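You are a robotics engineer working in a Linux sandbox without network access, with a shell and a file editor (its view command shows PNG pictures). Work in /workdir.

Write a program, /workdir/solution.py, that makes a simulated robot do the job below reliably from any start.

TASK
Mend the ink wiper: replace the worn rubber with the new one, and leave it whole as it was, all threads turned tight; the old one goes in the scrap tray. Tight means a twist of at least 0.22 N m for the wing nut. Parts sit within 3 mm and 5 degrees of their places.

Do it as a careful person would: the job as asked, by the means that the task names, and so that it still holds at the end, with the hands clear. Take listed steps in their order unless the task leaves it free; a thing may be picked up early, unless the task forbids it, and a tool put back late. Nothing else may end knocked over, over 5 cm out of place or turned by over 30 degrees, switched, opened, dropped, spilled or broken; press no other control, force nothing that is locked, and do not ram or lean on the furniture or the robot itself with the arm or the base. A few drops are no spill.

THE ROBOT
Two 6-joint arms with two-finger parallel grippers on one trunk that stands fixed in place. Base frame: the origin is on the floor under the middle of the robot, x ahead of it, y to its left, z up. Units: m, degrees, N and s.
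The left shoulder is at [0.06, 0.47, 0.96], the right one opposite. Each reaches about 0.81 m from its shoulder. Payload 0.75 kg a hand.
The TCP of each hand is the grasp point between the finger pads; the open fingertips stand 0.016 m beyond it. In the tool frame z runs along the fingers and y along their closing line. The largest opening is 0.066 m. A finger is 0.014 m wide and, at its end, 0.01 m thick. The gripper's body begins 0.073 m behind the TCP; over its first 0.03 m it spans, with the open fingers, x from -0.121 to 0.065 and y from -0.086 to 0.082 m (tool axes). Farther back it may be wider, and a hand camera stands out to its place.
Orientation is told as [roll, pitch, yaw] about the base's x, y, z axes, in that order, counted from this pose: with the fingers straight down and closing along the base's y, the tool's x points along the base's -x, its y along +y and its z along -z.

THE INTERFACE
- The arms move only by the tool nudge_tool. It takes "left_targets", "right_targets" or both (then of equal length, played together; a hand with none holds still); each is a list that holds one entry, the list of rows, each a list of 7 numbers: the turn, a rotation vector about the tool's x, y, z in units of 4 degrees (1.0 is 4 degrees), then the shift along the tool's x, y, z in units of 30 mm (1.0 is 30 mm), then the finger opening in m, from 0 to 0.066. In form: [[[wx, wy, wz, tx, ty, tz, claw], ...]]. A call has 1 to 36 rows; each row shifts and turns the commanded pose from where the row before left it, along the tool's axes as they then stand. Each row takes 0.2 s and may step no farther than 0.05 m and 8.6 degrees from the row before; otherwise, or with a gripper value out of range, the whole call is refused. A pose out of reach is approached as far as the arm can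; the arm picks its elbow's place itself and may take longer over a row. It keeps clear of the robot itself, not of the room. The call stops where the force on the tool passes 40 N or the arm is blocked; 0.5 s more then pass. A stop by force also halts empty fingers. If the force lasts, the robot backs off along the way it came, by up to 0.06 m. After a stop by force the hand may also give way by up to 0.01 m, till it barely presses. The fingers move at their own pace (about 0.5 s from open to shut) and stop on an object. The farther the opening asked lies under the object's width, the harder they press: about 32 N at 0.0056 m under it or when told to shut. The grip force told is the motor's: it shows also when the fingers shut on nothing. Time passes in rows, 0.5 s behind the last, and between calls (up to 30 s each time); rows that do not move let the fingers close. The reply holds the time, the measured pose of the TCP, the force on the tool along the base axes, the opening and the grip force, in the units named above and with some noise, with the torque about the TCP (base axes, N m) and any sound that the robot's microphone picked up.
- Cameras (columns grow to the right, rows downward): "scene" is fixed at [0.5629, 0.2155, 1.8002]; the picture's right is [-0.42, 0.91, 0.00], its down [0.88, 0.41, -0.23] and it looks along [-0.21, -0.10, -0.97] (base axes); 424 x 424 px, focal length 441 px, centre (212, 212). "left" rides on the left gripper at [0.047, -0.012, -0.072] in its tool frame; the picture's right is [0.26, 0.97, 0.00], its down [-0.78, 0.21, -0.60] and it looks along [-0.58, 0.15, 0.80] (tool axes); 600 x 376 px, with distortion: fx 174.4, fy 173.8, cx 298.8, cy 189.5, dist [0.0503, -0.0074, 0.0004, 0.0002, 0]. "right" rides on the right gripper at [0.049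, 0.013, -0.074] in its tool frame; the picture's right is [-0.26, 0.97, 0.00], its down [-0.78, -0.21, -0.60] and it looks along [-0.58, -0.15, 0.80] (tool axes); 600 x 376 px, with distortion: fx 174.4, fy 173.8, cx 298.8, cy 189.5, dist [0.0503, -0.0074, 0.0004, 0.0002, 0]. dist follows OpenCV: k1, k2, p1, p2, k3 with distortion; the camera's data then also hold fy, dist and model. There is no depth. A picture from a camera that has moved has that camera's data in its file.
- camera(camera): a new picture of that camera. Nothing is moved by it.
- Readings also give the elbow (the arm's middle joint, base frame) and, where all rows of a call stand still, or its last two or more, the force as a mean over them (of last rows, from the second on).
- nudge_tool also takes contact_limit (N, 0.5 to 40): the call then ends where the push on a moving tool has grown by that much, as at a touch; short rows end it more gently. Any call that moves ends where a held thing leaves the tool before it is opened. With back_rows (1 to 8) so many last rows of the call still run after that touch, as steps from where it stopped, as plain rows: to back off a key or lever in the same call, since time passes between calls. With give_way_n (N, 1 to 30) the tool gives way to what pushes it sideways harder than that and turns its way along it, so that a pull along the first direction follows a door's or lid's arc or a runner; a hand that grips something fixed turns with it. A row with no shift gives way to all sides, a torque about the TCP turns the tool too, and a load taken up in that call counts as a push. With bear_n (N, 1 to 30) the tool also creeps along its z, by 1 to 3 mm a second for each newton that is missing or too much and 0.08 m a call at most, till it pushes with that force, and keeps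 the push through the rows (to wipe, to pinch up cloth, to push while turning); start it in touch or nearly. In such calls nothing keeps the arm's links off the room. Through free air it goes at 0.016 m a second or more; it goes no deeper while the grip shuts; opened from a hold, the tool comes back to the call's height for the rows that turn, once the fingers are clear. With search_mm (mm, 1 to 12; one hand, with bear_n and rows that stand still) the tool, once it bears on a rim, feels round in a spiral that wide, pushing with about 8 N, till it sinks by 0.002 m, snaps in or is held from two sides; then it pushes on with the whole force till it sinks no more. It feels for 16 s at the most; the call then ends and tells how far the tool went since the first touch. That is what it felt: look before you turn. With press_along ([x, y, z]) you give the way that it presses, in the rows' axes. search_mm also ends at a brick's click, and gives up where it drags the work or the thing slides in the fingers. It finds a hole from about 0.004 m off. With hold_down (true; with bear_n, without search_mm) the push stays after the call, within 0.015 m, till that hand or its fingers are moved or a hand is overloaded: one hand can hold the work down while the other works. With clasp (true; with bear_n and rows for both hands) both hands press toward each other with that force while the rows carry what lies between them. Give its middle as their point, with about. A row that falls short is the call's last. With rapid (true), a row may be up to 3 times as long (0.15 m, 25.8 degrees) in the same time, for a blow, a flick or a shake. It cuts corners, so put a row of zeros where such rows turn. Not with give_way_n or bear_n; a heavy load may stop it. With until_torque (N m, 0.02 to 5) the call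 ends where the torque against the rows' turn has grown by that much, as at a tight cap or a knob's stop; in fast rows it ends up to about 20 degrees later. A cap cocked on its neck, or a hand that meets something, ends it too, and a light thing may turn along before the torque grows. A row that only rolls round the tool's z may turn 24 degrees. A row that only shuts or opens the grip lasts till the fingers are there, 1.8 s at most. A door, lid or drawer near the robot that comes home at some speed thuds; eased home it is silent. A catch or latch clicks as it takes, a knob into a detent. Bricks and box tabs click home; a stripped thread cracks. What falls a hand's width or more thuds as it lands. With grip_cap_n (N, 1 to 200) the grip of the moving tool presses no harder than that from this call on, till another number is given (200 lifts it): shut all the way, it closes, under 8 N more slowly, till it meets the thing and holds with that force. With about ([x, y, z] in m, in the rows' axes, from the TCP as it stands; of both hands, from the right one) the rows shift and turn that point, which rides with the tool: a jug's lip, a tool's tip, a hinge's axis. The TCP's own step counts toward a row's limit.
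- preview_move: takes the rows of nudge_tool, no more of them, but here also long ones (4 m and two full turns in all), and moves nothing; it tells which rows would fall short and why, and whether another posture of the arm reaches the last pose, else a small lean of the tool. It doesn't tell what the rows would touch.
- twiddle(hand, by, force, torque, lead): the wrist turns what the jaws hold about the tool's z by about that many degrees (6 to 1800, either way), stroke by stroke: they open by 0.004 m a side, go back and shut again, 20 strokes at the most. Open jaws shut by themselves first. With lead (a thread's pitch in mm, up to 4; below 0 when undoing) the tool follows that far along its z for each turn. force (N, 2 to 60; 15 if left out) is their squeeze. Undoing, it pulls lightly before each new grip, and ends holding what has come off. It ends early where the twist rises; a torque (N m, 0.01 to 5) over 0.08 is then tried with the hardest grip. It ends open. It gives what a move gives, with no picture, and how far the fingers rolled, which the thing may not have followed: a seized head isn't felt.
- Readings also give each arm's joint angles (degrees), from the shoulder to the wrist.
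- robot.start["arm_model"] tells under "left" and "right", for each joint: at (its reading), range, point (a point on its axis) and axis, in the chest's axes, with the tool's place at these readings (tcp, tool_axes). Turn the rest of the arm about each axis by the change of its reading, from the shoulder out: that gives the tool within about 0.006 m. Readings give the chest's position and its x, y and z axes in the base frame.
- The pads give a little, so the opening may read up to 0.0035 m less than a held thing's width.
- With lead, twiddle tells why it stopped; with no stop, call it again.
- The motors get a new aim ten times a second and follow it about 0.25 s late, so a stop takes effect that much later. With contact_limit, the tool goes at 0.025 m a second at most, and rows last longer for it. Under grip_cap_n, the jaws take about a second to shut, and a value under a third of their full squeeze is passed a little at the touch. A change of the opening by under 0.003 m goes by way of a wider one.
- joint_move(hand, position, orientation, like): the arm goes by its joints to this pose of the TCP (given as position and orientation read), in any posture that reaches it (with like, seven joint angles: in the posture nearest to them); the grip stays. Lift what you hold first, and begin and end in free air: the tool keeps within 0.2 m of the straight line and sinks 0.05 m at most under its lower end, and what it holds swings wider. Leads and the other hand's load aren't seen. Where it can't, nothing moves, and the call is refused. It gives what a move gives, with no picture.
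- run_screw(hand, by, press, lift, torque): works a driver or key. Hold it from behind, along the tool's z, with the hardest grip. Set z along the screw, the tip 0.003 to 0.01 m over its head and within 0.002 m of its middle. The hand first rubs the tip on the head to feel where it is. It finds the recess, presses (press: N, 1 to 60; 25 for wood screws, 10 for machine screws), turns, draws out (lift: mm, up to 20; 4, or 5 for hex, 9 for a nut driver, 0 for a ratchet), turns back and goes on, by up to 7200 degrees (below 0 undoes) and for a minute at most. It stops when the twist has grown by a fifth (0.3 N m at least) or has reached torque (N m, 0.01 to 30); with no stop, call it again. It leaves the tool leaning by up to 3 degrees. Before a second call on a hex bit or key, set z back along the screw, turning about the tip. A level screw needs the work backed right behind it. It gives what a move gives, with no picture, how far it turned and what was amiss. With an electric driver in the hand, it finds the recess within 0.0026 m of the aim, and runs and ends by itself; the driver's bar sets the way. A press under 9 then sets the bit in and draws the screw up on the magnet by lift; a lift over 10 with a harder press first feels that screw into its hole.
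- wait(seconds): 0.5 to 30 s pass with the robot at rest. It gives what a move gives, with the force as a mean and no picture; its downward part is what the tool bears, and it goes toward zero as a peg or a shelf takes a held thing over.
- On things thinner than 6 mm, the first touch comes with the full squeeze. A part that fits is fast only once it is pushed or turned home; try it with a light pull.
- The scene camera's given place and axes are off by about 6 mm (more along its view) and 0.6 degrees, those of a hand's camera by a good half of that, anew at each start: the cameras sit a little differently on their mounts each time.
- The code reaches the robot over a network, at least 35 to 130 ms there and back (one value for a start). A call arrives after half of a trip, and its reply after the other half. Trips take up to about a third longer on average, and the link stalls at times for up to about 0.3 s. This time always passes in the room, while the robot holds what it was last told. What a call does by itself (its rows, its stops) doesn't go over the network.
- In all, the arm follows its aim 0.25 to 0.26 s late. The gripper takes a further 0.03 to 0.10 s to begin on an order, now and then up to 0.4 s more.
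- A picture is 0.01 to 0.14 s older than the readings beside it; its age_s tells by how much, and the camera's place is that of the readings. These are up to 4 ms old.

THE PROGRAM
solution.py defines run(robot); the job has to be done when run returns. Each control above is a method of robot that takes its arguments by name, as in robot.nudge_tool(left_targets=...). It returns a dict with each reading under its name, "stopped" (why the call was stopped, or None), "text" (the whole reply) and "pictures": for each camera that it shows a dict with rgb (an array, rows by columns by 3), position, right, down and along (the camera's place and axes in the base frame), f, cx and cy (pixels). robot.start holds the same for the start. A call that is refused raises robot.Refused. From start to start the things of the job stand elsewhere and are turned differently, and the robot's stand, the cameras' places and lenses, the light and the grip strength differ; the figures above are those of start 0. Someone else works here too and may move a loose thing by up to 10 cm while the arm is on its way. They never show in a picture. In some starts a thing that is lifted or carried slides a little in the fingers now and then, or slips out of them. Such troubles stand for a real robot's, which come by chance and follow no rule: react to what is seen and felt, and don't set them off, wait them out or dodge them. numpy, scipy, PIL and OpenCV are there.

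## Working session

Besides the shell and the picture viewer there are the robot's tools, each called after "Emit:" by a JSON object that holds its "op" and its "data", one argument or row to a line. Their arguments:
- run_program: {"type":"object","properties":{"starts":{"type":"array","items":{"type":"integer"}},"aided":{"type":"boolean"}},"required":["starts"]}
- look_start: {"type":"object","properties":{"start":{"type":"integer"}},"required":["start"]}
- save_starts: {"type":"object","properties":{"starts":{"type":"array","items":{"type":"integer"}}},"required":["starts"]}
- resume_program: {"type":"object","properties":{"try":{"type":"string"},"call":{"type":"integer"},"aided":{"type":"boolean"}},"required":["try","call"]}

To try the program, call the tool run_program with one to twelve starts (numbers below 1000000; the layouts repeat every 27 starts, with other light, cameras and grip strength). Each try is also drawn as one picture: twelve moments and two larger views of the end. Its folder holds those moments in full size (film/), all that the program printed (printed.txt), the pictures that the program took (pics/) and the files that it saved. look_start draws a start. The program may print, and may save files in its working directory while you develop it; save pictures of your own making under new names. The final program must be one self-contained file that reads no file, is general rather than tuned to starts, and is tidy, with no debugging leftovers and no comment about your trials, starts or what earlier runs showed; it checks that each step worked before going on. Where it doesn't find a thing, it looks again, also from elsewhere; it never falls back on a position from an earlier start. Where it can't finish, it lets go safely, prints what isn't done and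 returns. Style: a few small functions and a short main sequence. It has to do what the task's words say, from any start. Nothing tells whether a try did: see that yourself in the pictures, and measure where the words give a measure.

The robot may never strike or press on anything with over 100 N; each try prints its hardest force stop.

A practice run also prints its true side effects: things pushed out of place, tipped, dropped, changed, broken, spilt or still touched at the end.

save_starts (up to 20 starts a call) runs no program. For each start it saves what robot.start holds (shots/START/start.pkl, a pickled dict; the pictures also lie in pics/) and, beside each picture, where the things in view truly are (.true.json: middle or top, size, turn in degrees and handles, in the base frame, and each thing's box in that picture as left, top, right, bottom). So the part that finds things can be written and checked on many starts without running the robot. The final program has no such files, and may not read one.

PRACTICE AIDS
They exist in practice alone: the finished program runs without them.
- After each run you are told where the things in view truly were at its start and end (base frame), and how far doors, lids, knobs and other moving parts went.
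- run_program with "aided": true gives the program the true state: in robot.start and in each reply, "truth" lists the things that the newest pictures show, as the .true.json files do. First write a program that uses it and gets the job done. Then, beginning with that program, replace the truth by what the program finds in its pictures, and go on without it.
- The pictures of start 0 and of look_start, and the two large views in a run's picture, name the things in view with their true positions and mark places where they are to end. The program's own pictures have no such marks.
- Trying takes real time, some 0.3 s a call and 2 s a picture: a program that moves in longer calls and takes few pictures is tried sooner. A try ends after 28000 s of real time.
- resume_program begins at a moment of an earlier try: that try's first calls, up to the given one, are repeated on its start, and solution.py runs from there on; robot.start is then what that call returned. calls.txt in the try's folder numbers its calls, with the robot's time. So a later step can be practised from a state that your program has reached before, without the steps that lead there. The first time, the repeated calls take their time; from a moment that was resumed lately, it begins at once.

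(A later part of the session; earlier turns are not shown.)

```bash
cd /workdir/dev; cat p2b_fingers.py p2c_nut.py p3_arm.py
```

```text
# ---------------------------------------------------------------- the fingers in the hand's own pictures
# Points of one finger in the tool frame, in mm, with y counted from its pad.

FINGER_EDGES = [((-.8, 0, 16), (6.8, 0, 16), (0, 0, 1), 8),  # from, to, outward, samples
                ((-2.8, .2, 13.7), (-22.4, 5.5, -41.5), (-1, 0, 0), 24),
                ((8.4, 2.8, 13.8), (13.5, 13.9, -11.5), (1, 0, 0), 14)]
FINGER_HULLS = [[(-2.5, 0, 16.5), (8.5, 0, 16.5), (8.5, 2.5, 16.5), (14, 15, -11), (-23, 5, -42), (-23, 20, -42),
                 (15, 0, -30), (15, 20, -30)],
                [(x, y, z) for y in (14, 46) for x, z in ((5, -12), (14, -16), (18, -23), (19, -31), (-23, -45))],
                [(x, y, z) for y in (0, 46) for x, z in ((15, -30), (-23, -42), (-23, -75), (15, -58))]]


def both_fingers(points, width):
    points = np.asarray(points) / 1000 + (0, .508 * width - .0001, 0)
    return points, points * (1, -1, 1)


def finger_edges(view, width):
    """Outline points of the fingers, their pixels, and the outward directions there (view in the tool frame)."""
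    line = np.vstack([np.linspace(a, b, n) for a, b, _, n in FINGER_EDGES])
    ways = np.vstack([np.tile(np.subtract(b, a), (n, 1)) for a, b, _, n in FINGER_EDGES])
    outward = np.vstack([np.tile(out, (n, 1)) for _, _, out, n in FINGER_EDGES * 2])
    points = np.vstack(both_fingers(line, width))
    pixels, normals = across(view, points, unit(np.vstack([ways, ways * (1, -1, 1)])))
    sense = np.sign(((view.pixels(points + 1e-4 * outward) - pixels) * normals).sum(1, keepdims=True))
    return points, pixels, normals * sense


def find_mount(shots, told):
    """The camera's true pose on the hand, from (view, finger opening) pairs; and the share of edges met."""
    offsets = np.stack(np.meshgrid(*[np.arange(-.0135, .014, .0015)] * 3), -1).reshape(-1, 1, 3)
    score = 0
    for view, width in shots:
        view.pose = told
        points, _, normals = finger_edges(view, width)
        level, pixels = np.log(cv2.GaussianBlur(view.rgb.max(2), (0, 0), 1.5) + 20), view.pixels(points - offsets)
        score += np.minimum(sample(level, pixels + 3 * normals) - sample(level, pixels - 3 * normals), .5).sum(1)
    guess, x = shift(*offsets[score.argmax(), 0]) @ told, np.zeros(6)
    for reach in (5, 4, 3, 2, 2):
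        marks, met = [], []
        for view, width in shots:
            view.pose = guess @ twist(x)
            points, pixels, normals = finger_edges(view, width)
            offset, seen = snap(view, pixels, normals, np.full((len(points), 3), 70.), reach)
            pixels += normals * offset[:, None]
            marks.append((view, points, pixels, normals))
            met.extend(seen & (sample(view.rgb, pixels - 2.5 * normals).max(1) < 120))
        x, miss = settle(lambda v: np.concatenate([((w.pixels(apply(w.pose @ inv(guess @ twist(v)), p)) - q) * n).sum(1)
                                                   for w, p, q, n in marks]),
                         np.repeat([.004, .006], 3), 4. * np.array(met), reach / 4, x)
    return guess @ twist(x), np.mean(np.array(met) & (np.abs(miss) < .7))


def mask_fingers(view, tool, width):
    for hull in FINGER_HULLS:
        for points in both_fingers(hull, width):
            cv2.fillConvexPoly(view.clear, cv2.convexHull(view.pixels(apply(tool, points)).round().astype(np.int32)), 0)
# ---------------------------------------------------------------- a wing nut, by its outline
# Its origin is under the hub, and its x runs along the wings.

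WING = np.array([(r, y, z) for r, z in ((4, 4.5), (7, 8), (11, 20), (16, 18.7), (16, 12), (13.6, 7.7))
                 for y in (-1.5, 1.5)]) / 1000
NUT_HULLS = [np.vstack([RING * .0073 + (0, 0, z) for z in (.0016, .0092)]), WING, WING * (-1, 1, 1)]
NUT_HOLE = RING * .0024 + (0, 0, .008)


def grid(shape):
    return np.mgrid[:shape[0], :shape[1]][::-1].reshape(2, -1).T


def brass(view, pose, reach, others):
    """Around a place: the corner pixel, and +1 where brass shows, -1 where not, 0 where that cannot be told."""
    around = view.pixels(apply(pose, np.vstack([RING * (reach + .024) + (0, 0, z) for z in (-.004, .028)])))
    low = np.clip(around.min(0), 0, np.subtract(view.clear.shape[::-1], 8)).astype(int)
    high = np.clip(around.max(0), low + 8, view.clear.shape[::-1]).astype(int)
    window = np.s_[low[1]:high[1], low[0]:high[0]]
    r, g, b = np.moveaxis(view.rgb[window], -1, 0)
    yellow = np.log((np.minimum(r, g) + 100) / (b + 100))
    behind = cast(others, view.pose[:3, 3], view.rays(grid(r.shape) + low))[1].reshape(*r.shape, 3)
    wood, orange = (cv2.dilate(1. * (behind[..., 0] > k * behind[..., 2]), np.ones((5, 5))) > 0 for k in (1.5, 4))
    plain, votes = (view.clear[window] > 0) & ~orange, np.zeros(r.shape, np.float32)
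    peak = np.sort(yellow * plain, None)[-int(min(nut_area(view, pose), r.size) / 2)]
    for region, usual in ((plain & ~wood, 0), (plain & wood, .2)):
        ground = np.percentile(yellow[region], 40) if region.sum() > 200 else usual
        strength = (yellow[region] - ground) / np.clip(peak - ground, .16, .45)
        votes[region] = np.clip((strength - .5) / .3, np.where(g[region] > 245, -.3, -1), 1)
    size = int(.011 * view.focal[0] / gap(view.pose, pose)) * 2 + 1  # a patch that this disc fits into is no nut
    disc = cv2.getStructuringElement(cv2.MORPH_ELLIPSE, (size, size))
    votes[cv2.dilate(cv2.erode(np.uint8(votes > 0), disc, borderValue=0), disc, iterations=2) > 0] = -.3
    return low, votes


def nut_outline(view, pose, low, shape, zoom=1):
    image = np.zeros(shape, np.uint8)
    for hull, ink in (*((h, 1) for h in NUT_HULLS), (NUT_HOLE, 0)):
        corners = ((view.pixels(apply(pose, hull)) - low + .5) * zoom - .5) * 16
        cv2.fillConvexPoly(image, cv2.convexHull(corners.round().astype(np.int32)), ink, shift=4)
    return image


def nut_area(view, pose):
    return max(nut_outline(view, pose, view.pixels(pose[:3, 3]) - 60, (484, 484), 4).sum() / 16, 2)


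def halo(outline):
    """A band around an outline."""
    inner, outer = (cv2.dilate(outline, np.ones((size, size))) for size in (3, 13))
    return np.float32(outer - inner)


def fit_nut(view, guess, reach, swing, others, free=(0, 1, 5)):
    """Slide and turn a nut on its plane, then trim the free parts of its pose; share tells how well it matches.

    A nut that is sought afar must lie on a surface that shows, and brass-like colour around it counts against it.
    """
    (low, votes), eye, afar = brass(view, guess, reach, others), view.pose[:3, 3], reach > .01
    spots = np.vstack([view.on_plane(grid(votes.shape) + low, guess), np.zeros(3)])
    spots = spots[np.hypot(*spots[:, :2].T) <= reach]
    if afar:
        ways = apply(guess, spots) - eye
        surface = cast([(TABLE, shift(z=BENCH)), *others], eye, unit(ways))[0]
        spots = spots[np.abs(surface - np.linalg.norm(ways, axis=1)) < .005]
    if not len(spots):
        return Fit(guess, 0, 0)
    pixels, (top, start) = view.pixels(apply(guess, spots)) - low, (-np.inf, guess)
    for degrees in np.arange(-swing, swing + 1, 10):
        outline = nut_outline(view, guess @ turn('z', degrees), view.pixels(guess[:3, 3]) - 60, (121, 121))
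        score = cv2.filter2D(votes, -1, np.float32(outline), borderType=cv2.BORDER_CONSTANT)
        score = sample(score - afar * cv2.filter2D(np.maximum(votes, 0), -1, halo(outline)), pixels)
        if score.max() > top:
            top, start = score.max(), guess @ shift(*spots[score.argmax()]) @ turn('z', degrees)
    fine = cv2.resize(votes, None, fx=4, fy=4)

    def overlap(v):
        return (fine * nut_outline(view, start @ twist(v), low, fine.shape, 4)).sum() / 16

    x, steps = np.zeros(6), np.diag([.001] * 3 + [.08] * 3)[list(free)]
    top = overlap(x)
    for size in (2, 2, 1, 1, 1, .5, .5, .25, .25, .12, .12):
        for step in np.vstack([steps, -steps]) * size:
            if (value := overlap(x + step)) > top:
                top, x = value, x + step
    top -= afar * (np.maximum(votes, 0) * halo(nut_outline(view, start @ twist(x), low, votes.shape))).sum()
    return Fit(start @ twist(x), top / nut_area(view, start @ twist(x)), top)
# ---------------------------------------------------------------- the arms

OPEN = .066
JOINTS = [0, 1, 3, 4, 5, 6]
NIMBLE = [0, 4, 5]  # the joints with little play: base, wrist pitch and roll
PLAY = np.radians([.1, .7, .3, .1, .2, .15])  # how far a command must lead each joint before it moves
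STIFFNESS = np.array([43, 265, 227, 10, 37, 10])  # N m per radian
HANG = np.array([0, 10.5, 5.5, 0, 0, 0])  # each joint hangs under its command as if the tool bore so many N
WRIST, TIP = .2, .016  # from the wrist to the TCP, and on to the fingertips
SPAN, REACH = .606, .59  # from the shoulder to the wrist: stretched out, and as far as is used
ROLL = 166
KEEP_OUT = ((.09, .255), (WRIST, .232))  # for the hand's body and the wrist: how far behind the TCP, and the least x
FRICTION, TOUCH = 3, 7.5  # N: what the joints' friction reads as, and the reading that means a touch
CRUISE = BENCH + .085


class Arm:
    """One arm with its camera: kinematics, latest readings, and moves that take up the play of the joints."""

    def __init__(self, robot, side):
        self.robot, self.side = robot, side
        model = robot.start['arm_model'][side]
        chest = frame(np.transpose(robot.start['chest axes']), robot.start['chest position'])
        self.tool = chest @ frame(Rotation.from_matrix(np.transpose(model['tool_axes'])).as_matrix(), model['tcp'])
        axes = unit(np.array(model['axis'])[JOINTS] @ chest[:3, :3].T)
        self.signs = np.where([1, 0, 0, 0, 0, 1], np.sign(axes[:, 2]), 1)  # base and roll count anticlockwise
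        self.axes, self.zero = axes * self.signs[:, None], np.radians(model['at'])[JOINTS] * self.signs
        self.points = apply(chest, np.array(model['point'])[JOINTS])
        self.axes[5], self.points[5] = -self.tool[:3, 2], self.tool[:3, 3]  # so that its rows are pure rolls
        self.shoulder = self.points[1]
        self.skew, self.offset = np.eye(3), np.zeros(3)  # from the pose as read to the true one
        self.bias = np.zeros(6)  # how much more each joint has lately been found to hang
        self.opening, self.adrift = OPEN, True
        self.held, self.hold = None, None  # what the fingers hold, and its pose in the tool frame
        self.snags = []  # poses at which the present step has gone wrong
        self.note(robot.start)
        self.command = self.q + self.sag(self.q)
        self.mount = inv(self.pose) @ View(robot.start['pictures'][side]).pose

    def forward(self, q):
        """The tool's pose as read at these joint angles, and its Jacobian."""
        T, lines = np.eye(4), []
        for point, axis, change in zip(self.points, self.axes, q - self.zero):
            lines.append((apply(T, point), T[:3, :3] @ axis))
            T = T @ shift(*point) @ twist(np.r_[0, 0, 0, axis * change]) @ shift(*-point)
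        T = T @ self.tool
        points, axes = np.swapaxes(lines, 0, 1)
        return T, np.c_[np.cross(axes, T[:3, 3] - points), axes].T

    def solve(self, pose, q):
        """The joint angles for a true pose, found from q on."""
        read = frame(self.skew.T @ pose[:3, :3], pose[:3, 3] - self.offset)
        for _ in range(40):
            T, jacobian = self.forward(q)
            miss = np.r_[read[:3, 3] - T[:3, 3], rotvec(read @ inv(T))]
            if np.abs(miss).max() < 1e-5:
                return q
            step = np.linalg.solve(jacobian.T @ jacobian + 1e-6 * np.eye(6), jacobian.T @ miss)
            q = q + step * min(1, .3 / np.abs(step).max())
        raise Trouble(f'the {self.side} arm cannot reach {pose[:3, 3].round(2)}')

    def wrist(self, poses):
        """From the shoulder to the wrist, for true poses of the tool."""
        return poses[..., :3, 3] - self.offset - WRIST * poses[..., :3, 2] @ self.skew - self.shoulder

    def forearm(self, poses):
        """The forearm's direction in the tool's axes, and the distance from the shoulder to the wrist."""
        wrist = self.wrist(poses)
        length = np.linalg.norm(wrist, axis=-1, keepdims=True)
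        dip = np.arccos(np.minimum(length / SPAN, 1)) - np.arcsin(wrist[..., 2:] / length)
        way = np.concatenate([unit(wrist[..., :2]) * np.cos(dip), -np.sin(dip)], -1) @ self.skew.T
        return (way[..., None] * poses[..., :3, :3]).sum(-2), length[..., 0]

    def roll_for(self, poses):
        """About what the last joint reads at these poses; at 0 the camera is on the shoulder's side."""
        way = self.forearm(poses)[0]
        return np.degrees(np.arctan2(-way[..., 1], -way[..., 0]))

    def rolled(self, pose, roll):
        return pose @ turn('z', self.roll_for(pose) - roll)

    def room(self, poses):
        """How much nearer to the robot's trunk the hand could come."""
        x, lean = poses[..., 0, 3] - self.offset[0], poses[..., :3, 2] @ self.skew[:, 0]
        return np.min([x - behind * lean - least for behind, least in KEEP_OUT], 0)

    def effort(self, poses):
        """0 at poses where the arm works with ease, more near its limits, and infinite where it should not go."""
        (way, length), roll, room = self.forearm(shift(z=.03) @ poses), np.abs(self.roll_for(poses)), self.room(poses)
        effort = np.interp(length, (.56, .581, REACH), (0, .85, 3))
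        effort = effort + np.maximum(roll - 130, 0) / 60 + np.maximum(.03 - room, 0) * 40
        for snag in self.snags:
            distance = np.linalg.norm(poses[..., :2, 3] - snag[:2, 3], axis=-1)
            effort = effort + .3 * (distance < .05) + ((distance < .012) & (poses[..., :3, 0] @ snag[:3, 0] > .97))
        return np.where((length < REACH) & (way[..., 2] < .94) & (roll < ROLL) & (room > 0), effort, np.inf)

    def toward(self, pose, height):
        """The pose at this height over another, drawn in or out as far as the arm's reach asks."""
        pose = shift(max(-self.room(pose), 0), 0, height - pose[2, 3]) @ pose
        wrist = self.wrist(pose)
        excess = np.linalg.norm(wrist[:2]) - np.sqrt((REACH + .006) ** 2 - wrist[2] ** 2)
        return shift(*-unit(wrist[:2]) * max(excess, 0)) @ pose

    @property
    def aside(self):
        return shift(.26, .52 * np.sign(self.shoulder[1]), 1.02) @ turn('z', 20 * np.sign(self.shoulder[1])) @ DOWN

    @property
    def stowed(self):
        return gap(self.pose, self.aside) < .05

    @property
    def pose(self):
        return frame(self.skew @ self.read[:3, :3], self.read[:3, 3] + self.offset)

    @property
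    def load(self):
        return self.held.weight if self.held else 0

    @property
    def push(self):
        return self.reply[self.side + '_wrist_force'][2] + self.load

    @property
    def roll(self):
        return np.degrees(self.q[5])

    def anchor(self, seen, known):
        """Correct the readings so that a thing seen at one pose comes to lie at the other."""
        true = known @ inv(seen) @ self.pose
        self.skew, self.offset = true[:3, :3] @ self.read[:3, :3].T, true[:3, 3] - self.read[:3, 3]

    def level(self, seen):
        """Correct the readings' tilt and height by a thing that lies flat on the bench, and give its pose by them."""
        tool, tilt = shift(*self.pose[:3, 3]), frame((flat(seen, 0) @ inv(seen))[:3, :3])
        known = flat(tool @ tilt @ inv(tool) @ seen, BENCH)
        self.anchor(seen, known)
        return known

    def sag(self, q, push=0):
        """How far the command must lead the joints to carry the arm and its load, and to push down with this force."""
        return self.forward(q)[1][2] * (HANG + self.load - push) / STIFFNESS + self.bias

    def note(self, reply):
        self.reply, side = reply, self.side
        self.read = shift(*reply[side + '_position']) @ turn('xyz', reply[side + '_orientation']) @ DOWN
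        self.width = reply[side + '_width']
        self.q = self.solve(self.pose, np.radians(reply[side + '_joint angles'])[JOINTS] * self.signs)

    def split(self, start, end):
        """The commands from one to another, in as few steps as the rows allow."""
        A, B, change = self.forward(start)[0], self.forward(end)[0], np.degrees(np.abs(end - start))
        count = max(gap(A, B) / .048, max(angle(A, B), change[5]) / (8.2 if change[:5].any() else 23))
        return np.linspace(start, end, int(count) + 2)[1:]

    def send(self, commands, opening=None, **options):
        """Play a chain of joint commands; tell whether a torque limit ended it."""
        self.opening = self.opening if opening is None else opening
        commands = np.array(commands)
        commands[:, 5] = np.clip(commands[:, 5], -3, 3)
        commands = np.vstack([self.split(a, b) for a, b in zip([self.command, *commands], commands)])
        aims = [self.forward(q)[0] for q in [self.command, *commands]]
        steps = [inv(a) @ b for a, b in zip(aims, aims[1:])]
        rows = [[*(np.degrees(rotvec(s)) / 4).tolist(), *(s[:3, 3] / .03).tolist(), float(self.opening)] for s in steps]
        before = self.q
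        for first in range(0, len(rows), 36):
            self.note(self.robot.nudge_tool(**{self.side + '_targets': [rows[first:first + 36]]}, **options))
            self.command = commands[first:first + 36][-1]
            if stopped := self.reply['stopped']:
                self.command, self.adrift = self.q, True
                if 'until_torque' not in options:
                    raise Trouble(f'the {self.side} arm was stopped: {stopped}')
                return True
        if self.push < (FRICTION + TOUCH) / 2 and (not self.held.mounted if self.held else self.opening):
            self.learn(before, commands)
        return False

    def learn(self, q, commands):
        """Compare where a free move from q should have left the joints with where it has."""
        for aim in commands - self.sag(self.q):
            q = np.clip(q, aim - PLAY, aim + PLAY)
        self.bias[1:3] = np.clip(self.bias + .3 * np.clip(q - self.q, -.017, .017), -.02, .02)[1:3]

    def stow(self):
        """Go aside, and there set the command outright: at the start and after a stop it is only roughly known."""
        if self.pose[2, 3] < CRUISE + .02:
            self.go(self.toward(self.pose, CRUISE + .04), pace=.02)
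        self.go(self.aside, pace=.04)
        command = self.solve(self.aside, self.q)
        read = self.forward(command)[0]
        rpy = Rotation.from_matrix((read @ inv(DOWN))[:3, :3]).as_euler('xyz', degrees=True)
        self.note(self.robot.joint_move(hand=self.side, position=read[:3, 3].tolist(), orientation=rpy.tolist(),
                                        like=self.reply[self.side + '_joint angles']))
        self.command, self.adrift, self.bias = command, False, np.zeros(6)

    def go(self, target, opening=None, pace=.03):
        """Move in a straight line, rolling the wrist the way that its range allows."""
        first = self.pose
        roll = self.roll + wrap(self.roll_for(first) - self.roll) - self.roll_for(target)
        last = target @ turn('z', -roll)
        count = int(max(gap(first, last) / pace, angle(first, last) / 6, (angle(first, last) + abs(roll)) / 7.5)) + 1
        q, lead, commands = self.q, np.clip(self.command - self.q - self.sag(self.q), -PLAY, PLAY), []
        for part in np.arange(1, count + 1) / count:
            before, q = q, self.solve(blend(first, last, part) @ turn('z', part * roll), q)
            q[5] = np.clip(q[5], -3, 3)
            lead = np.clip(lead + 4 * (q - before), -PLAY, PLAY)
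            commands.append(q + lead + self.sag(q))
        self.send([(self.command + commands[0]) / 2, *commands, commands[-1]], opening)

    def travel(self, target, opening=None, height=CRUISE):
        """Go to a pose by way of a height that clears everything on the bench."""
        if gap(self.pose, shift(*target[:2, 3], self.pose[2, 3])) > .01 or angle(self.pose, target) > 10:
            if self.pose[2, 3] < height - .008:
                self.go(self.toward(self.pose, height), pace=.02)
            if target[2, 3] < height - .008:
                self.go(self.toward(target, height), opening)
        self.go(target, opening)

    def aim(self, goal):
        """The tool's pose that puts what it holds at a level goal, leaning as it does now."""
        held = self.pose @ self.hold
        return goal @ inv(flat(held, held[2, 3])) @ self.pose

    def miss(self, target):
        """How far the tool is off a pose, in x, y and heading."""
        return np.r_[target[:2, 3] - self.pose[:2, 3], rotvec(target @ inv(self.pose))[2]]

    def steer(self, target, rise=0):
        """One small step: the stiff joints make the rise, and the nimble ones bring the tool over the target."""
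        jacobian, sag = self.forward(self.q)[1], self.sag(self.q)
        step = np.linalg.solve(jacobian, [0, 0, rise, 0, 0, 0])
        step[NIMBLE] += np.linalg.solve(jacobian[np.ix_([0, 1, 5], NIMBLE)], self.miss(target))
        way = np.where(step < 0, -1, 1)
        lead = (self.command - self.q - sag) * way
        lead = np.where(np.isin(range(6), NIMBLE), np.clip(lead, -2 * PLAY, 2 * PLAY), lead if rise else 0)
        lead = np.maximum(lead, np.minimum(lead + 5 * np.abs(step), PLAY))
        self.send([self.q + step + lead * way + sag])

    def centre(self, target, within=.0004):
        for _ in range(4):
            if (np.abs(self.miss(target)) < (within, within, 15 * within)).all():
                break
            self.steer(target)

    def creep(self, target, pace=.003):
        """Rise or sink to a pose in small steps; tell whether the tool came down on something before it."""
        way, lost = np.sign(target[2, 3] - self.pose[2, 3]), 0
        while (left := (target[2, 3] - self.pose[2, 3]) * way) > .0007:
            before, step = self.pose[2, 3], np.clip(left, .0015, pace)
            self.steer(target, step * way)
            lost = max(0, lost + step - 1.5 * (self.pose[2, 3] - before) * way)
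            if way < 0 and self.push > (TOUCH if lost > .002 else TOUCH + FRICTION):
                return True
            if lost > .02:
                raise Trouble(f'something holds the {self.side} hand back')
        return False

    def alight(self, target, within=.0004):
        """Get to a pose closely from just over it; tell whether the tool was held up well short of it."""
        for _ in range(3):
            if abs(target[2, 3] - self.pose[2, 3]) > .0015 and self.creep(target):
                return self.pose[2, 3] > target[2, 3] + .004
            self.centre(target, within)
        return False

    def press(self, force):
        """Press down with this force from where the tool stands, or with none let it rest there."""
        self.send([self.q + self.sag(self.q, force and force + FRICTION)] * (2 if force else 1))

    def grip(self, opening):
        """Take all push off the tool, then shut or open the fingers."""
        self.held = None
        self.press(0)
        self.send([self.command], opening)

    def spin(self, roll, opening, pace=22, **options):
        """Set the fingers, then roll the last joint to this angle; tell whether a torque limit ended that."""
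        rolls = np.linspace(self.command[5], np.radians(roll), int(abs(roll - self.roll) / (pace - 1)) + 2)
        return self.send([np.r_[self.command[:5], r] for r in rolls], opening, **options)

    def face(self, target, opening):
        """Roll the last joint till the tool is turned like this pose."""
        self.spin(self.roll + self.roll_for(target) - self.roll_for(self.pose), opening)

    def look(self):
        view = View(self.robot.camera(camera=self.side)['pictures'][self.side])
        view.pose = self.pose @ self.mount
        mask_fingers(view, self.pose, self.width)
        return view

    def calibrate(self):
        """Find where the camera sits, by the fingers at three openings."""
        shots = []
        for opening in (.025, .045, OPEN):
            self.send([self.command] * 2, opening)
            shots.append((self.look(), self.width))
            shots[-1][0].clear[:] = 1
        mount, share = find_mount(shots, self.mount)
        if share > .6:
            self.mount = mount
```

```bash
cd /workdir/dev; cat p4_bench.py p5_plan.py
```

```text
# ---------------------------------------------------------------- grips

Grip = namedtuple('Grip', 'pose width cost')  # the pose is the tool's, in the frame of what it holds
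WINGS, AROUND = .0335, .046  # across a nut's wing tips, and the opening that passes round them
SLACK = .012  # how much wider than a thing the fingers open round it


def strip_grip(box, along, lean, flip, cant, rise, steepest):
    """A grip across a strip: so far toward the camera's side, leaning that way, and canted sideways."""
    height = .0008 + rise + .005 * abs(np.sin(np.radians(lean))) - extent(box, cant)[1] / 2
    pose = shift(*np.add(*box[:2]) / 2) @ turn('xz', (cant, flip)) @ shift(-along, 0, height) @ turn('y', -lean)
    cost = 20 * abs(along - .01) + abs(lean) / 25 + 3.5 * abs(cant) / steepest + 550 * rise
    return Grip(pose @ DOWN @ shift(-.003, 0, -TIP), extent(box, 0)[0], cost)


def strip_grips(box, places=(.01, -.005, .025, -.02, .04, -.035, .055, -.05), steepest=35):
    """The grips on a strip, the two plain ones first; each with its canted forms."""
    forms = list(product(sorted(range(-steepest, steepest + 1, 7), key=abs), (0, .003)))
    return [[strip_grip(box, *basic, *form, steepest) for form in forms]
            for basic in product(places, (0, 10, 20, 28, -12), (0, 180))]


NUT_GRIPS = [[Grip(shift(z=.015) @ turn('z', flip) @ turn('y', -lean) @ shift(z=.007) @ DOWN, WINGS, lean / 25)]
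             for lean in (0, 14, 28) for flip in (90, -90)]
HANDLE_GRIPS = sum(strip_grips(HANDLE[3]._replace(low=(-.09, .031, BED + .001)), (.01, -.005), 14), [])
CLAMPED_GRIPS = sum(strip_grips(placed(BAR, z=BED + THICK)[0], (.01, -.005), 14), [])
PUSH = -.018, .05  # from how far behind a strip's upper edge to how far past it the shut fingers push
PUSH_GRIPS = [Grip(shift(along, 0, -depth) @ turn('z', a) @ DOWN @ shift(z=-TIP), -SLACK, 20 * abs(along) + .02 / depth)
              for along, depth, a in product((0, .025, -.025), (.012, .009, .006, .004), range(0, 360, 90))]


def hand_points(opening):
    """Points on the underside of the hand, in the tool frame."""
    rows = (((-2, 8), (0, 2), 16), ((-6, 10), (0, 6), 7), ((-12, 13), (0, 14), -11),
            ((0, 11), (22, 34, 46), -13), ((18, -20), (16, 46), -24))
    finger = [(x, y, z) for xs, ys, z in rows for x in xs for y in ys]
    return np.vstack([*both_fingers(finger, opening), list(product((-.121, .065), (-.086, .086), [-.073]))])


# ---------------------------------------------------------------- the bench: what lies where, and where there is room

MAP, MAP_HALF, MAP_GRAIN = shift(.5, 0, BENCH), (.32, .6), .002
WHOLE_BENCH = .24, .5
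NEAR, FAR, FARTHEST = (.025, 12), (.14, 180), (.28, 180)  # how far and by how many degrees a thing is sought


def footprint(boxes, margin=0):
    """Points all over the ground that a body covers."""
    low, high = np.min([b.low for b in boxes], 0) - margin, np.max([b.high for b in boxes], 0) + margin
    return np.array(list(product(*(np.linspace(a, b, int((b - a) / .01) + 2) for a, b in zip(low[:2], high[:2])), [0])))


def spread(poses, points):
    """The same points in each of many poses."""
    return points @ np.swapaxes(poses[..., :3, :3], -1, -2) + poses[..., None, :3, 3]


def cells(points):
    return np.round((points[..., :2] - MAP[:2, 3] + MAP_HALF) / MAP_GRAIN).astype(np.int32)


def under(image, points):
    """What a map holds under these points."""
    column, row = np.moveaxis(np.clip(cells(points), 0, np.subtract(image.shape[::-1], 1)), -1, 0)
    return image[row, column]


def relief(bodies, margin):
    """A map of the heights of these bodies, each widened by a margin."""
    image = np.full([int(2 * h / MAP_GRAIN + 1.5) for h in MAP_HALF[::-1]], BENCH)
    tops = [apply(pose, list(product((x0 - margin, x1 + margin), (y0 - margin, y1 + margin), [z1])))
            for boxes, pose in bodies for (x0, y0, _), (x1, y1, z1), *_ in boxes]
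    for top in sorted(tops, key=lambda corners: corners[:, 2].max()):
        cv2.fillConvexPoly(image, cv2.convexHull(cells(top)), top[:, 2].max())
    return image


class Part:
    """A thing on the bench; one with a seat belongs there on the handle."""

    def __init__(self, name, boxes, weight=0, seat=None, mounted=False):
        self.name, self.boxes, self.weight, self.seat, self.mounted = name, boxes, weight, seat, mounted
        self.grips = [] if seat is None else NUT_GRIPS if boxes is NUT else strip_grips(boxes[0])
        self.leeway = FAIR if seat is None else UNSURE
        # The share at which a fit will do, and that at which it leaves no doubt.
        self.fair, self.plain = (.5, .7) if seat is None else (.35, .62) if boxes is NUT else (.5, .88)
        self.pose, self.lost = None, not mounted and boxes is not BOARD


class Bench:
    """All that is known of the things on the bench."""

    def __init__(self):
        self.wiper = Part('wiper', HANDLE, 4)
        self.worn = Part('worn rubber', WORN, .8, shift(z=BED), True)
        self.new = Part('new rubber', NEW, .8, shift(z=BED))
        self.bar = Part('clamp bar', BAR, 1, shift(z=BED + THICK), True)
        self.nuts = [Part('wing nut', NUT, 0, shift(x, 0, SEATED), True) for x in (-STUD, STUD)]
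        self.tray, self.board = Part('scrap tray', TRAY), Part('spares board', BOARD)
        self.parts = [self.wiper, self.tray, self.new, self.board, self.worn, self.bar, *self.nuts]
        self.clutter, self.edge = None, None

    @property
    def loose(self):
        parts = [self.new, self.bar, *self.nuts] + ([] if self.scrapped() else [self.worn])
        return [part for part in parts if not part.mounted]

    def shape(self, part, *but):
        """A thing's boxes; the wiper's are those of the handle with all that is on it."""
        on_it = [p for p in self.parts if p.mounted and part is self.wiper and p not in but]
        return part.boxes + [box for p in on_it for box in placed(p.boxes, *p.seat[:3, 3])]

    def place(self, part):
        return self.wiper.pose @ part.seat if part.mounted else part.pose

    def bodies(self, *but):
        return [(self.shape(p, *but), p.pose) for p in self.parts if not (p.pose is None or p.mounted or p in but)]

    def seek(self, view, part, reach, swing, grain=.002, height=None):
        """Where a thing shows best in a picture, near its last known pose if it has one; and how well."""
        plane = shift(.45, 0, BENCH + .012 * (part is self.new))
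        if part.pose is not None:
            plane = flat(part.pose, height or part.pose[2, 3])
        swing = swing if part is self.wiper else min(swing, 92)
        pose, match = search(view, self.shape(part), plane, reach, swing, grain)
        return right_way_round(view, pose) if part.boxes is NEW else pose, match

    def update(self, view, parts):
        """Bring these things' poses up to date from a wide picture; return those that it does not show."""
        missing = []
        for part in parts:
            still = 0 if part.pose is None else self.seek(view, part, .016, 4)[1]
            if still < .6:
                pose, match = self.seek(view, part, WHOLE_BENCH if part.pose is None else .2, 180, .004)
                if match > max(still + .2, .35):
                    part.pose, part.lost = pose, False
                    part.pose = self.seek(view, part, .008, 4)[0]
                elif still < .3:
                    missing.append(part)
        return missing

    def find_board(self, view):
        """The board shows only by its ridges, which may be hidden; it is likeliest to lie under the new rubber."""
        found = []
        for plane, reach, likely in ((shift(*self.new.pose[:2, 3], BENCH), .13, .15), (MAP, WHOLE_BENCH, 0)):
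            pose, match = search(view, BOARD, search(view, BOARD, plane, reach, 92, .004)[0], .008, 4)
            found.append((match + likely, pose))
        return max(found, key=lambda pair: pair[0])[1]

    def refit(self, view, part, pose, others, leeway):
        """Refine a guess at a thing's pose; a fit that would lie inside other things counts for nothing."""
        if part.boxes is NUT:
            return fit_nut(view, pose, .004, 20, others)
        fit = fit_edges(view, self.shape(part), pose, others, leeway)
        base = apply(fit.pose, footprint(part.boxes))
        sunk = part.seat is not None and np.mean(under(relief(others, 0), base) > base[:, 2] + .011) > .35
        return Fit(pose, 0, 0) if sunk else fit

    def fits(self, view, part, others, leeway, reach, swing, height):
        """The ways in which a thing may lie at one height and within one range of where it was."""
        if part.boxes is NUT and height > BENCH + .015:  # elsewhere on the wiper, stains would pass for a nut
            return [fit_nut(view, flat(self.wiper.pose @ part.seat, height + .005), .01, 90, others)]
        if part.boxes is NUT:
            return [fit_nut(view, flat(part.pose, height), reach, 90, others)]
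        found = self.seek(view, part, reach, swing, min(reach / 70 + .0016, .004), height)[0]
        guesses = [part.pose, found]
        if part.seat is not None:
            if (level := self.refit(view, part, found, others, LYING)).share > .9:
                return [level]
            guesses += [found @ turn('x', 16), found @ turn('x', -16)]
            guesses += leaning(view, part.boxes, found) if height == BENCH + .018 else []
        return [self.refit(view, part, guess, others, leeway) for guess in guesses]

    def locate(self, view, part, others, leeway, ranges=(NEAR,)):
        """The best fit of a thing in a near picture; it is sought in ever wider ranges till one leaves no doubt."""
        best, least = Fit(part.pose, 0, 0), 20 if leeway is SURE else 40
        heights = [BENCH] if part.seat is None else [part.pose[2, 3], BENCH, BENCH + .008, BENCH + .018, BENCH + .027]
        for (reach, swing), height in product(ranges, heights):
            fits = self.fits(view, part, others, leeway, reach, swing, height)
            best = max([best, *(fit for fit in fits if fit.count > least)], key=lambda fit: fit.share * fit.count)
            if best.share > part.plain:
                break
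        return best

    def relate(self, view, part):
        """Find the wiper or the tray afresh if a loose part lies by it, and see whether that part is on its seat."""
        for base in (self.wiper, self.tray):
            if gap(base.pose, part.pose) < .11:
                seen, share, _ = self.locate(view, base, self.bodies(base), FAIR)
                if share > base.fair:
                    base.pose = flat(seen, BENCH)
                    part.pose = base.pose @ inv(seen) @ part.pose
        seat = self.wiper.pose @ part.seat
        if part.boxes is not NUT:
            part.mounted = near(part.pose, seat, .003, 5)
        elif gap(flat(part.pose, 0), flat(seat, 0)) < .007:
            part.mounted, part.seat = True, flat(part.seat, FREE)

    def chart(self, view):
        """Mark what is neither bare bench nor a known thing; the things as first found tell how near its edge is."""
        if self.board.pose is None:
            self.board.pose = self.find_board(view)
            self.edge = min(apply(p.pose, footprint(p.boxes))[:, 0].min() for p in (self.wiper, self.tray, self.board))
        rgb, known = plan(view, MAP, MAP_HALF, MAP_GRAIN)
        level = rgb.mean(-1)
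        tint = rgb / (level[..., None] + 30)
        odd = np.ptp(tint - np.median(tint[known], 0), axis=-1) > .2
        odd |= level < .6 * cv2.medianBlur(np.clip(level, 0, 255).astype(np.uint8), 41)
        self.clutter = ~known | ((cv2.blur(1. * odd, (5, 5)) > .35) & (relief(self.bodies(), .02) == BENCH))

    def apart(self, part, margin):
        """Whether a part lies off the wiper by this margin."""
        ground = relief([(self.shape(self.wiper, part), self.wiper.pose)], margin)
        return not part.mounted and under(ground, apply(part.pose, footprint(part.boxes))).max() == BENCH

    def scrapped(self):
        """Whether the worn rubber lies within the tray's walls."""
        points = apply(inv(self.tray.pose) @ self.place(self.worn), footprint(WORN))
        return (np.abs(points) < (.117, .057, .02)).all()

    def rests(self, part, poses, margin):
        """Those of these poses at which a part lies level and clear on the bench or the board, set down there."""
        ground = relief(self.bodies(part), 0)
        ground[self.clutter | (relief(self.bodies(part, self.board), 0) > BENCH)] = np.nan
        base = spread(poses, footprint(part.boxes))[..., 0]
        poses = poses[(base.min(1) > self.edge - .01) & (base.mean(1) > self.edge + max(2 * margin, .008))]
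        heights = under(ground, spread(poses, footprint(self.shape(part), margin)))
        poses[:, 2, 3] = heights[:, 0]
        return poses[(np.ptp(heights, axis=1) == 0) & (heights[:, 0] < BENCH + .01)]

    def spots(self, part, margin):
        """Free poses for a part all over the bench."""
        places = np.array([shift(x, y) for x in np.arange(self.edge, .68, .015) for y in np.arange(-.45, .55, .015)])
        middle = shift(*-footprint(part.boxes).mean(0))
        turns = range(0, 180, 45) if part.boxes is NUT else range(0, 360, 15)
        return np.vstack([self.rests(part, places @ turn('z', a) @ middle, margin) for a in turns])

    def hindrances(self, part, margin):
        """The heights that the hand must keep over while it holds a part, with this margin round the other things."""
        nuts = [(NUT, self.wiper.pose @ nut.seat) for nut in self.nuts if margin > .005 and part is not self.wiper]
        return relief(self.bodies(part) + nuts, margin) - (.004 if margin < .01 else .001)

    def at_wiper(self, part):
        """The same for work on the wiper itself, whose shape is known closely."""
        wiper = relief([(self.shape(self.wiper, part), self.wiper.pose)], .001)
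        return np.maximum(relief(self.bodies(part, self.wiper), .005) - .004, np.where(wiper > BENCH, wiper - .001, 0))
# ---------------------------------------------------------------- choosing arms, grips and places

Leg = namedtuple('Leg', 'arm grip goal last cost')


def holds(arms, poses, grips, heights):
    """What each hold costs, by pose and by (arm, grip); infinite where the hand cannot be."""
    table = np.full((len(poses), len(arms), len(grips)), np.inf)
    for g, grip in enumerate(grips):
        tools = np.reshape(poses, (-1, 4, 4)) @ grip.pose
        efforts = np.transpose([arm.effort(tools) for arm in arms])
        rows = np.flatnonzero(np.isfinite(efforts).any(1))
        points = spread(tools[rows], hand_points(grip.width + SLACK))
        rows = rows[(points[..., 2] > under(heights, points)).all(1)]
        table[rows, :, g] = efforts[rows] + grip.cost / 2
    return table.reshape(len(poses), len(arms) * len(grips))


def takes(bench, arms, part):
    """For each arm and grip, what taking a part costs, and the grip's best form; it is canted only toward level."""
    here, forms = bench.place(part), sum(part.grips, [])
    heights = bench.at_wiper(part) if part.mounted else bench.hindrances(part, .003)
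    base = apply(here, footprint(part.boxes))[:, 2]
    low = (heights < max(base.mean(), BENCH) - .001) & (relief([(HANDLE, bench.wiper.pose)], .003) == BENCH)
    heights[low] = np.minimum(heights[low], base.min() - .0015)
    costs = holds(arms, [here], forms, heights).reshape(len(arms), -1)
    costs[:, [abs((here @ form.pose)[2, 1]) > abs(here[2, 1]) + .02 for form in forms]] = np.inf
    costs = costs.reshape(len(arms) * len(part.grips), -1)
    return costs.min(1), [(arm, grips[k]) for (arm, grips), k in zip(product(arms, part.grips), costs.argmin(1))]


def leans(bench, arms, part):
    """Whether a strip stands so steeply that it cannot be gripped."""
    slope = abs(bench.place(part)[2, 1])
    return slope > .65 or (slope > .25 and np.isinf(takes(bench, arms, part)[0].min()))


def push_over(bench, arm, part):
    """The tool's poses before and after it pushes a strip's upper edge: against its lean, or toward more room."""
    pose, box, heights = part.pose, part.boxes[0], relief(bench.bodies(part), .003)
    top = max(apply(pose, list(product([0], (box.low[1], box.high[1]), (0, THICK)))), key=lambda corner: corner[2])
    edges, costs = [shift(*top) @ turn('z', heading(pose) + a) for a in (0, 180)], []
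    for edge in edges:
        ahead = under(heights, apply(edge @ shift(y=.04), footprint(NEW))).max()
        path = holds([arm], [edge @ shift(y=y) for y in np.linspace(*PUSH, 8)], PUSH_GRIPS, heights)
        costs.append(path.mean(0) + 100 * ahead - 10 * pose[2, 2] * edge[:, 1] @ pose[:, 2])
    if np.isinf(np.min(costs)):
        raise NoWay(f'there is no way to push the {part.name} over')
    side, grip = np.unravel_index(np.argmin(costs), np.shape(costs))
    return [edges[side] @ shift(y=y) @ PUSH_GRIPS[grip].pose for y in PUSH]


def tray_goals(tray):
    """Poses at which the worn rubber may be let go in the tray, the lowest and most central first."""
    places = product((0, .012, -.012), (0, .007, -.007), (0, 6, -6), (0, 180))
    places = sorted(places, key=lambda place: np.count_nonzero(place[:3]))
    return [tray @ shift(x, y, z) @ turn('z', a + b) @ shift(*-footprint(WORN).mean(0))
            for z in (.008, .018, .028) for x, y, a, b in places]


def endings(bench, arms, part, grips):
    """Where a part is to end, and what it costs to bring it there with each arm and grip."""
    if part is bench.worn:
        goals = tray_goals(bench.tray.pose)
        return goals, holds(arms, goals, grips, bench.hindrances(part, .005)) + .02 * np.arange(len(goals))[:, None]
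    goals = [bench.wiper.pose @ part.seat @ turn('z', a) for a in ((0, 90) if part.boxes is NUT else (0,))]
    costs = np.array([grip.cost for _ in arms for grip in grips])
    if part.boxes is NUT:
        costs[costs > .3] = np.inf
    return goals, holds(arms, goals, grips, bench.at_wiper(part)) + costs


def cheapest(goals, options, costs):
    place, option = np.unravel_index(costs.argmin(), costs.shape)
    return Leg(*options[option], goals[place], False, costs.min())


def next_leg(bench, arms, part, park=False, room=.012):
    """The first leg of a part's cheapest way to its end, by free spots where the grip or the hand must change.

    With park, that leg ends on a spot: out of the way, or near the wiper once the strips are on it.
    If a hand holds the part, the leg begins in that grip.
    """
    grips, spots = [forms[0] for forms in part.grips], bench.spots(part, room)
    holder = next((arm for arm in arms if arm.held is part), None)
    if park:
        spots = spots[np.linalg.norm(spots[:, :2, 3] - bench.place(part)[:2, 3], axis=1) > .06]
    if holder:
        grips += [plain_grip(holder), present_grip(holder)]
        options, first = list(product(arms, grips)), np.full((len(arms), len(grips)), np.inf)
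        first[arms.index(holder), -2:] = 15, 0
    else:
        first, options = takes(bench, arms, part)
    goals, ends = endings(bench, arms, part, grips)
    between = np.min([holds(arms, spots, grips, bench.hindrances(part, margin)) + cost
                      for margin, cost in ((.035, 0), (.02, .7), (.008, 2))], 0)
    detour = 2 + 2 * np.linalg.norm(spots[:, :3, 3] - bench.wiper.pose[:3, 3], axis=1) + 40 * (spots[:, 2, 3] - BENCH)
    to_go = ends.min(0)
    for _ in range(3):
        onward = (between + to_go).min(1, initial=np.inf) + detour
        to_go = np.minimum(to_go, (between + onward[:, None]).min(0, initial=np.inf))
    onward = (between + to_go).min(1, initial=np.inf) + detour
    if park:
        in_way = 6 * np.maximum(.22 - np.abs(spots[:, 1, 3]), 0)
        onward = np.minimum(onward, 15 + detour) + (2 * detour if bench.new.mounted and bench.bar.mounted else in_way)
        ends = ends + np.inf
    total = np.vstack([ends, between + onward[:, None]]) + first.ravel()
    if not np.isfinite(total.min(initial=np.inf)):
        if room > .004:
            return next_leg(bench, arms, part, park, .004)
        raise NoWay(f'there is no way to move the {part.name}')
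    leg = cheapest([*goals, *spots], options, total)
    return leg._replace(last=leg.cost == total[:len(goals)].min())


def plain_grip(arm):
    """The uncanted grip that is most like the one that an arm has on its part."""
    pose = inv(arm.hold)
    grips = [forms[0] for forms in arm.held.grips] or HANDLE_GRIPS + CLAMPED_GRIPS
    return min(grips, key=lambda grip: gap(grip.pose, pose) + angle(grip.pose, pose) / 900)


def present_grip(arm):
    """The grip that an arm has on its part, set upright and no lower than planned; if it is canted, it costs more."""
    pose, like = inv(arm.hold), plain_grip(arm)
    cant = np.degrees(np.arctan(pose[2, 1] / pose[2, 2]))
    pose = shift(z=max(like.pose[2, 3] - pose[2, 3], 0)) @ pose @ turn('x', -cant)
    return Grip(pose, like.width, like.cost + 8 * (abs(cant) > 4.5))


def nut_effort(arm, nuts):
    """An arm's effort in turning nuts at these poses."""
    tools = shift(z=.025) @ nuts
    tools[..., :3, :3] = (turn('z', -45 * np.sign(arm.shoulder[1])) @ DOWN)[:3, :3]
    return arm.effort(tools)


def station_cost(bench, arms, parts, wipers):
    """How hard it is to work on these parts, the first above all, at these poses of the wiper.

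    Any arm may take a nut or the bar; a rubber is best taken by the arm on the side of where it goes or comes from.
    """
    costs = []
    for part in dict.fromkeys(parts):
        side = {bench.worn: bench.tray, bench.new: bench.new}.get(part)
        hands = [min(arms, key=lambda arm: np.linalg.norm(arm.shoulder - side.pose[:3, 3]))] if side else arms
        if part.boxes is NUT:
            ways = [2 * nut_effort(arm, wipers @ part.seat) for arm in hands]
        else:
            ways = [arm.effort(wipers @ (part.seat @ grip.pose)) + grip.cost
                    for arm in hands for grip, *_ in part.grips if abs(grip.pose[0, 3]) < .02]
        costs.append(np.min(ways, 0))
    return costs[0] + np.minimum(costs[1:], 7).sum(0)


def wiper_moves(bench, arms):
    """The short moves of the wiper: their goals, the arms with grips, and what each pair of those costs."""
    wiper, steps = bench.wiper, np.arange(-.12, .121, .01)
    goals = np.array([shift(x, y) @ wiper.pose @ turn('z', a) for x, y, a in product(steps, steps, range(-56, 57, 8))])
    goals = bench.rests(wiper, goals, .006)
    goals = goals[goals[:, 2, 3] == BENCH]
    grips = HANDLE_GRIPS + (CLAMPED_GRIPS if all(nut.mounted for nut in bench.nuts) else [])
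    first = holds(arms, [wiper.pose], grips, bench.at_wiper(wiper))
    grips = [grips[g] for g in np.argsort(first.reshape(len(arms), -1), axis=1)[:, :12].ravel()]
    efforts = holds(arms, [wiper.pose], grips, bench.at_wiper(wiper))
    efforts = efforts + holds(arms, goals, grips, bench.hindrances(wiper, .005))
    ground, loose = spread(goals, footprint(bench.shape(wiper))), [(p.boxes, p.pose) for p in bench.loose]
    crowding = sum(under(relief(loose, margin), ground).max(1) > BENCH for margin in (.03, .02, .014))
    way = [10 * gap(goal, wiper.pose) + angle(goal, wiper.pose) / 90 for goal in goals]
    return goals, list(product(arms, grips)), efforts / 2 + (3 * crowding + way)[:, None]


def loose_moves(bench, arms, part):
    """The same for a loose part, to anywhere within reach."""
    spots, (first, options) = bench.spots(part, .012), takes(bench, arms, part)
    return spots, options, first + holds(arms, spots, [forms[0] for forms in part.grips], bench.hindrances(part, .012))


def wiper_leg(bench, arms, cost):
    """The short move of the wiper that is best by this cost of its pose, or None if it lies well enough."""
    now = cost(bench.wiper.pose[None])[0]
    if now < 2.5:
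        return None
    goals, options, costs = wiper_moves(bench, arms)
    costs = costs + cost(goals)[:, None]
    return cheapest(goals, options, costs) if costs.min(initial=np.inf) + 2 < now else None


def clearing(bench, arms, part, park):
    """The other thing, and the move of it, that best open a way for a blocked part; moves are tried on the map."""

    def way(thing, pose):
        old, thing.pose = thing.pose, pose
        try:
            return next_leg(bench, arms, part, park).cost
        except NoWay:
            return np.inf
        finally:
            thing.pose = old

    if np.isfinite(way(bench.wiper, bench.wiper.pose)):
        return None
    best, least = None, np.inf
    for thing in (*(p for p in bench.loose if p is not part and np.isfinite(way(p, None))), bench.wiper):
        goals, options, costs = wiper_moves(bench, arms) if thing is bench.wiper else loose_moves(bench, arms, thing)
        for _ in range(30):
            if costs.min(initial=np.inf) >= least:
                break
            leg = cheapest(goals, options, costs)
            if (cost := leg.cost + way(thing, leg.goal)) < least:
                best, least = (thing, leg), cost
            turned = np.arccos(np.minimum(np.abs(goals[:, :3, 0] @ leg.goal[:3, 0]), 1))
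            costs[np.linalg.norm(goals[:, :3, 3] - leg.goal[:3, 3], axis=1) + .07 * turned < .045] = np.inf
    return best
```

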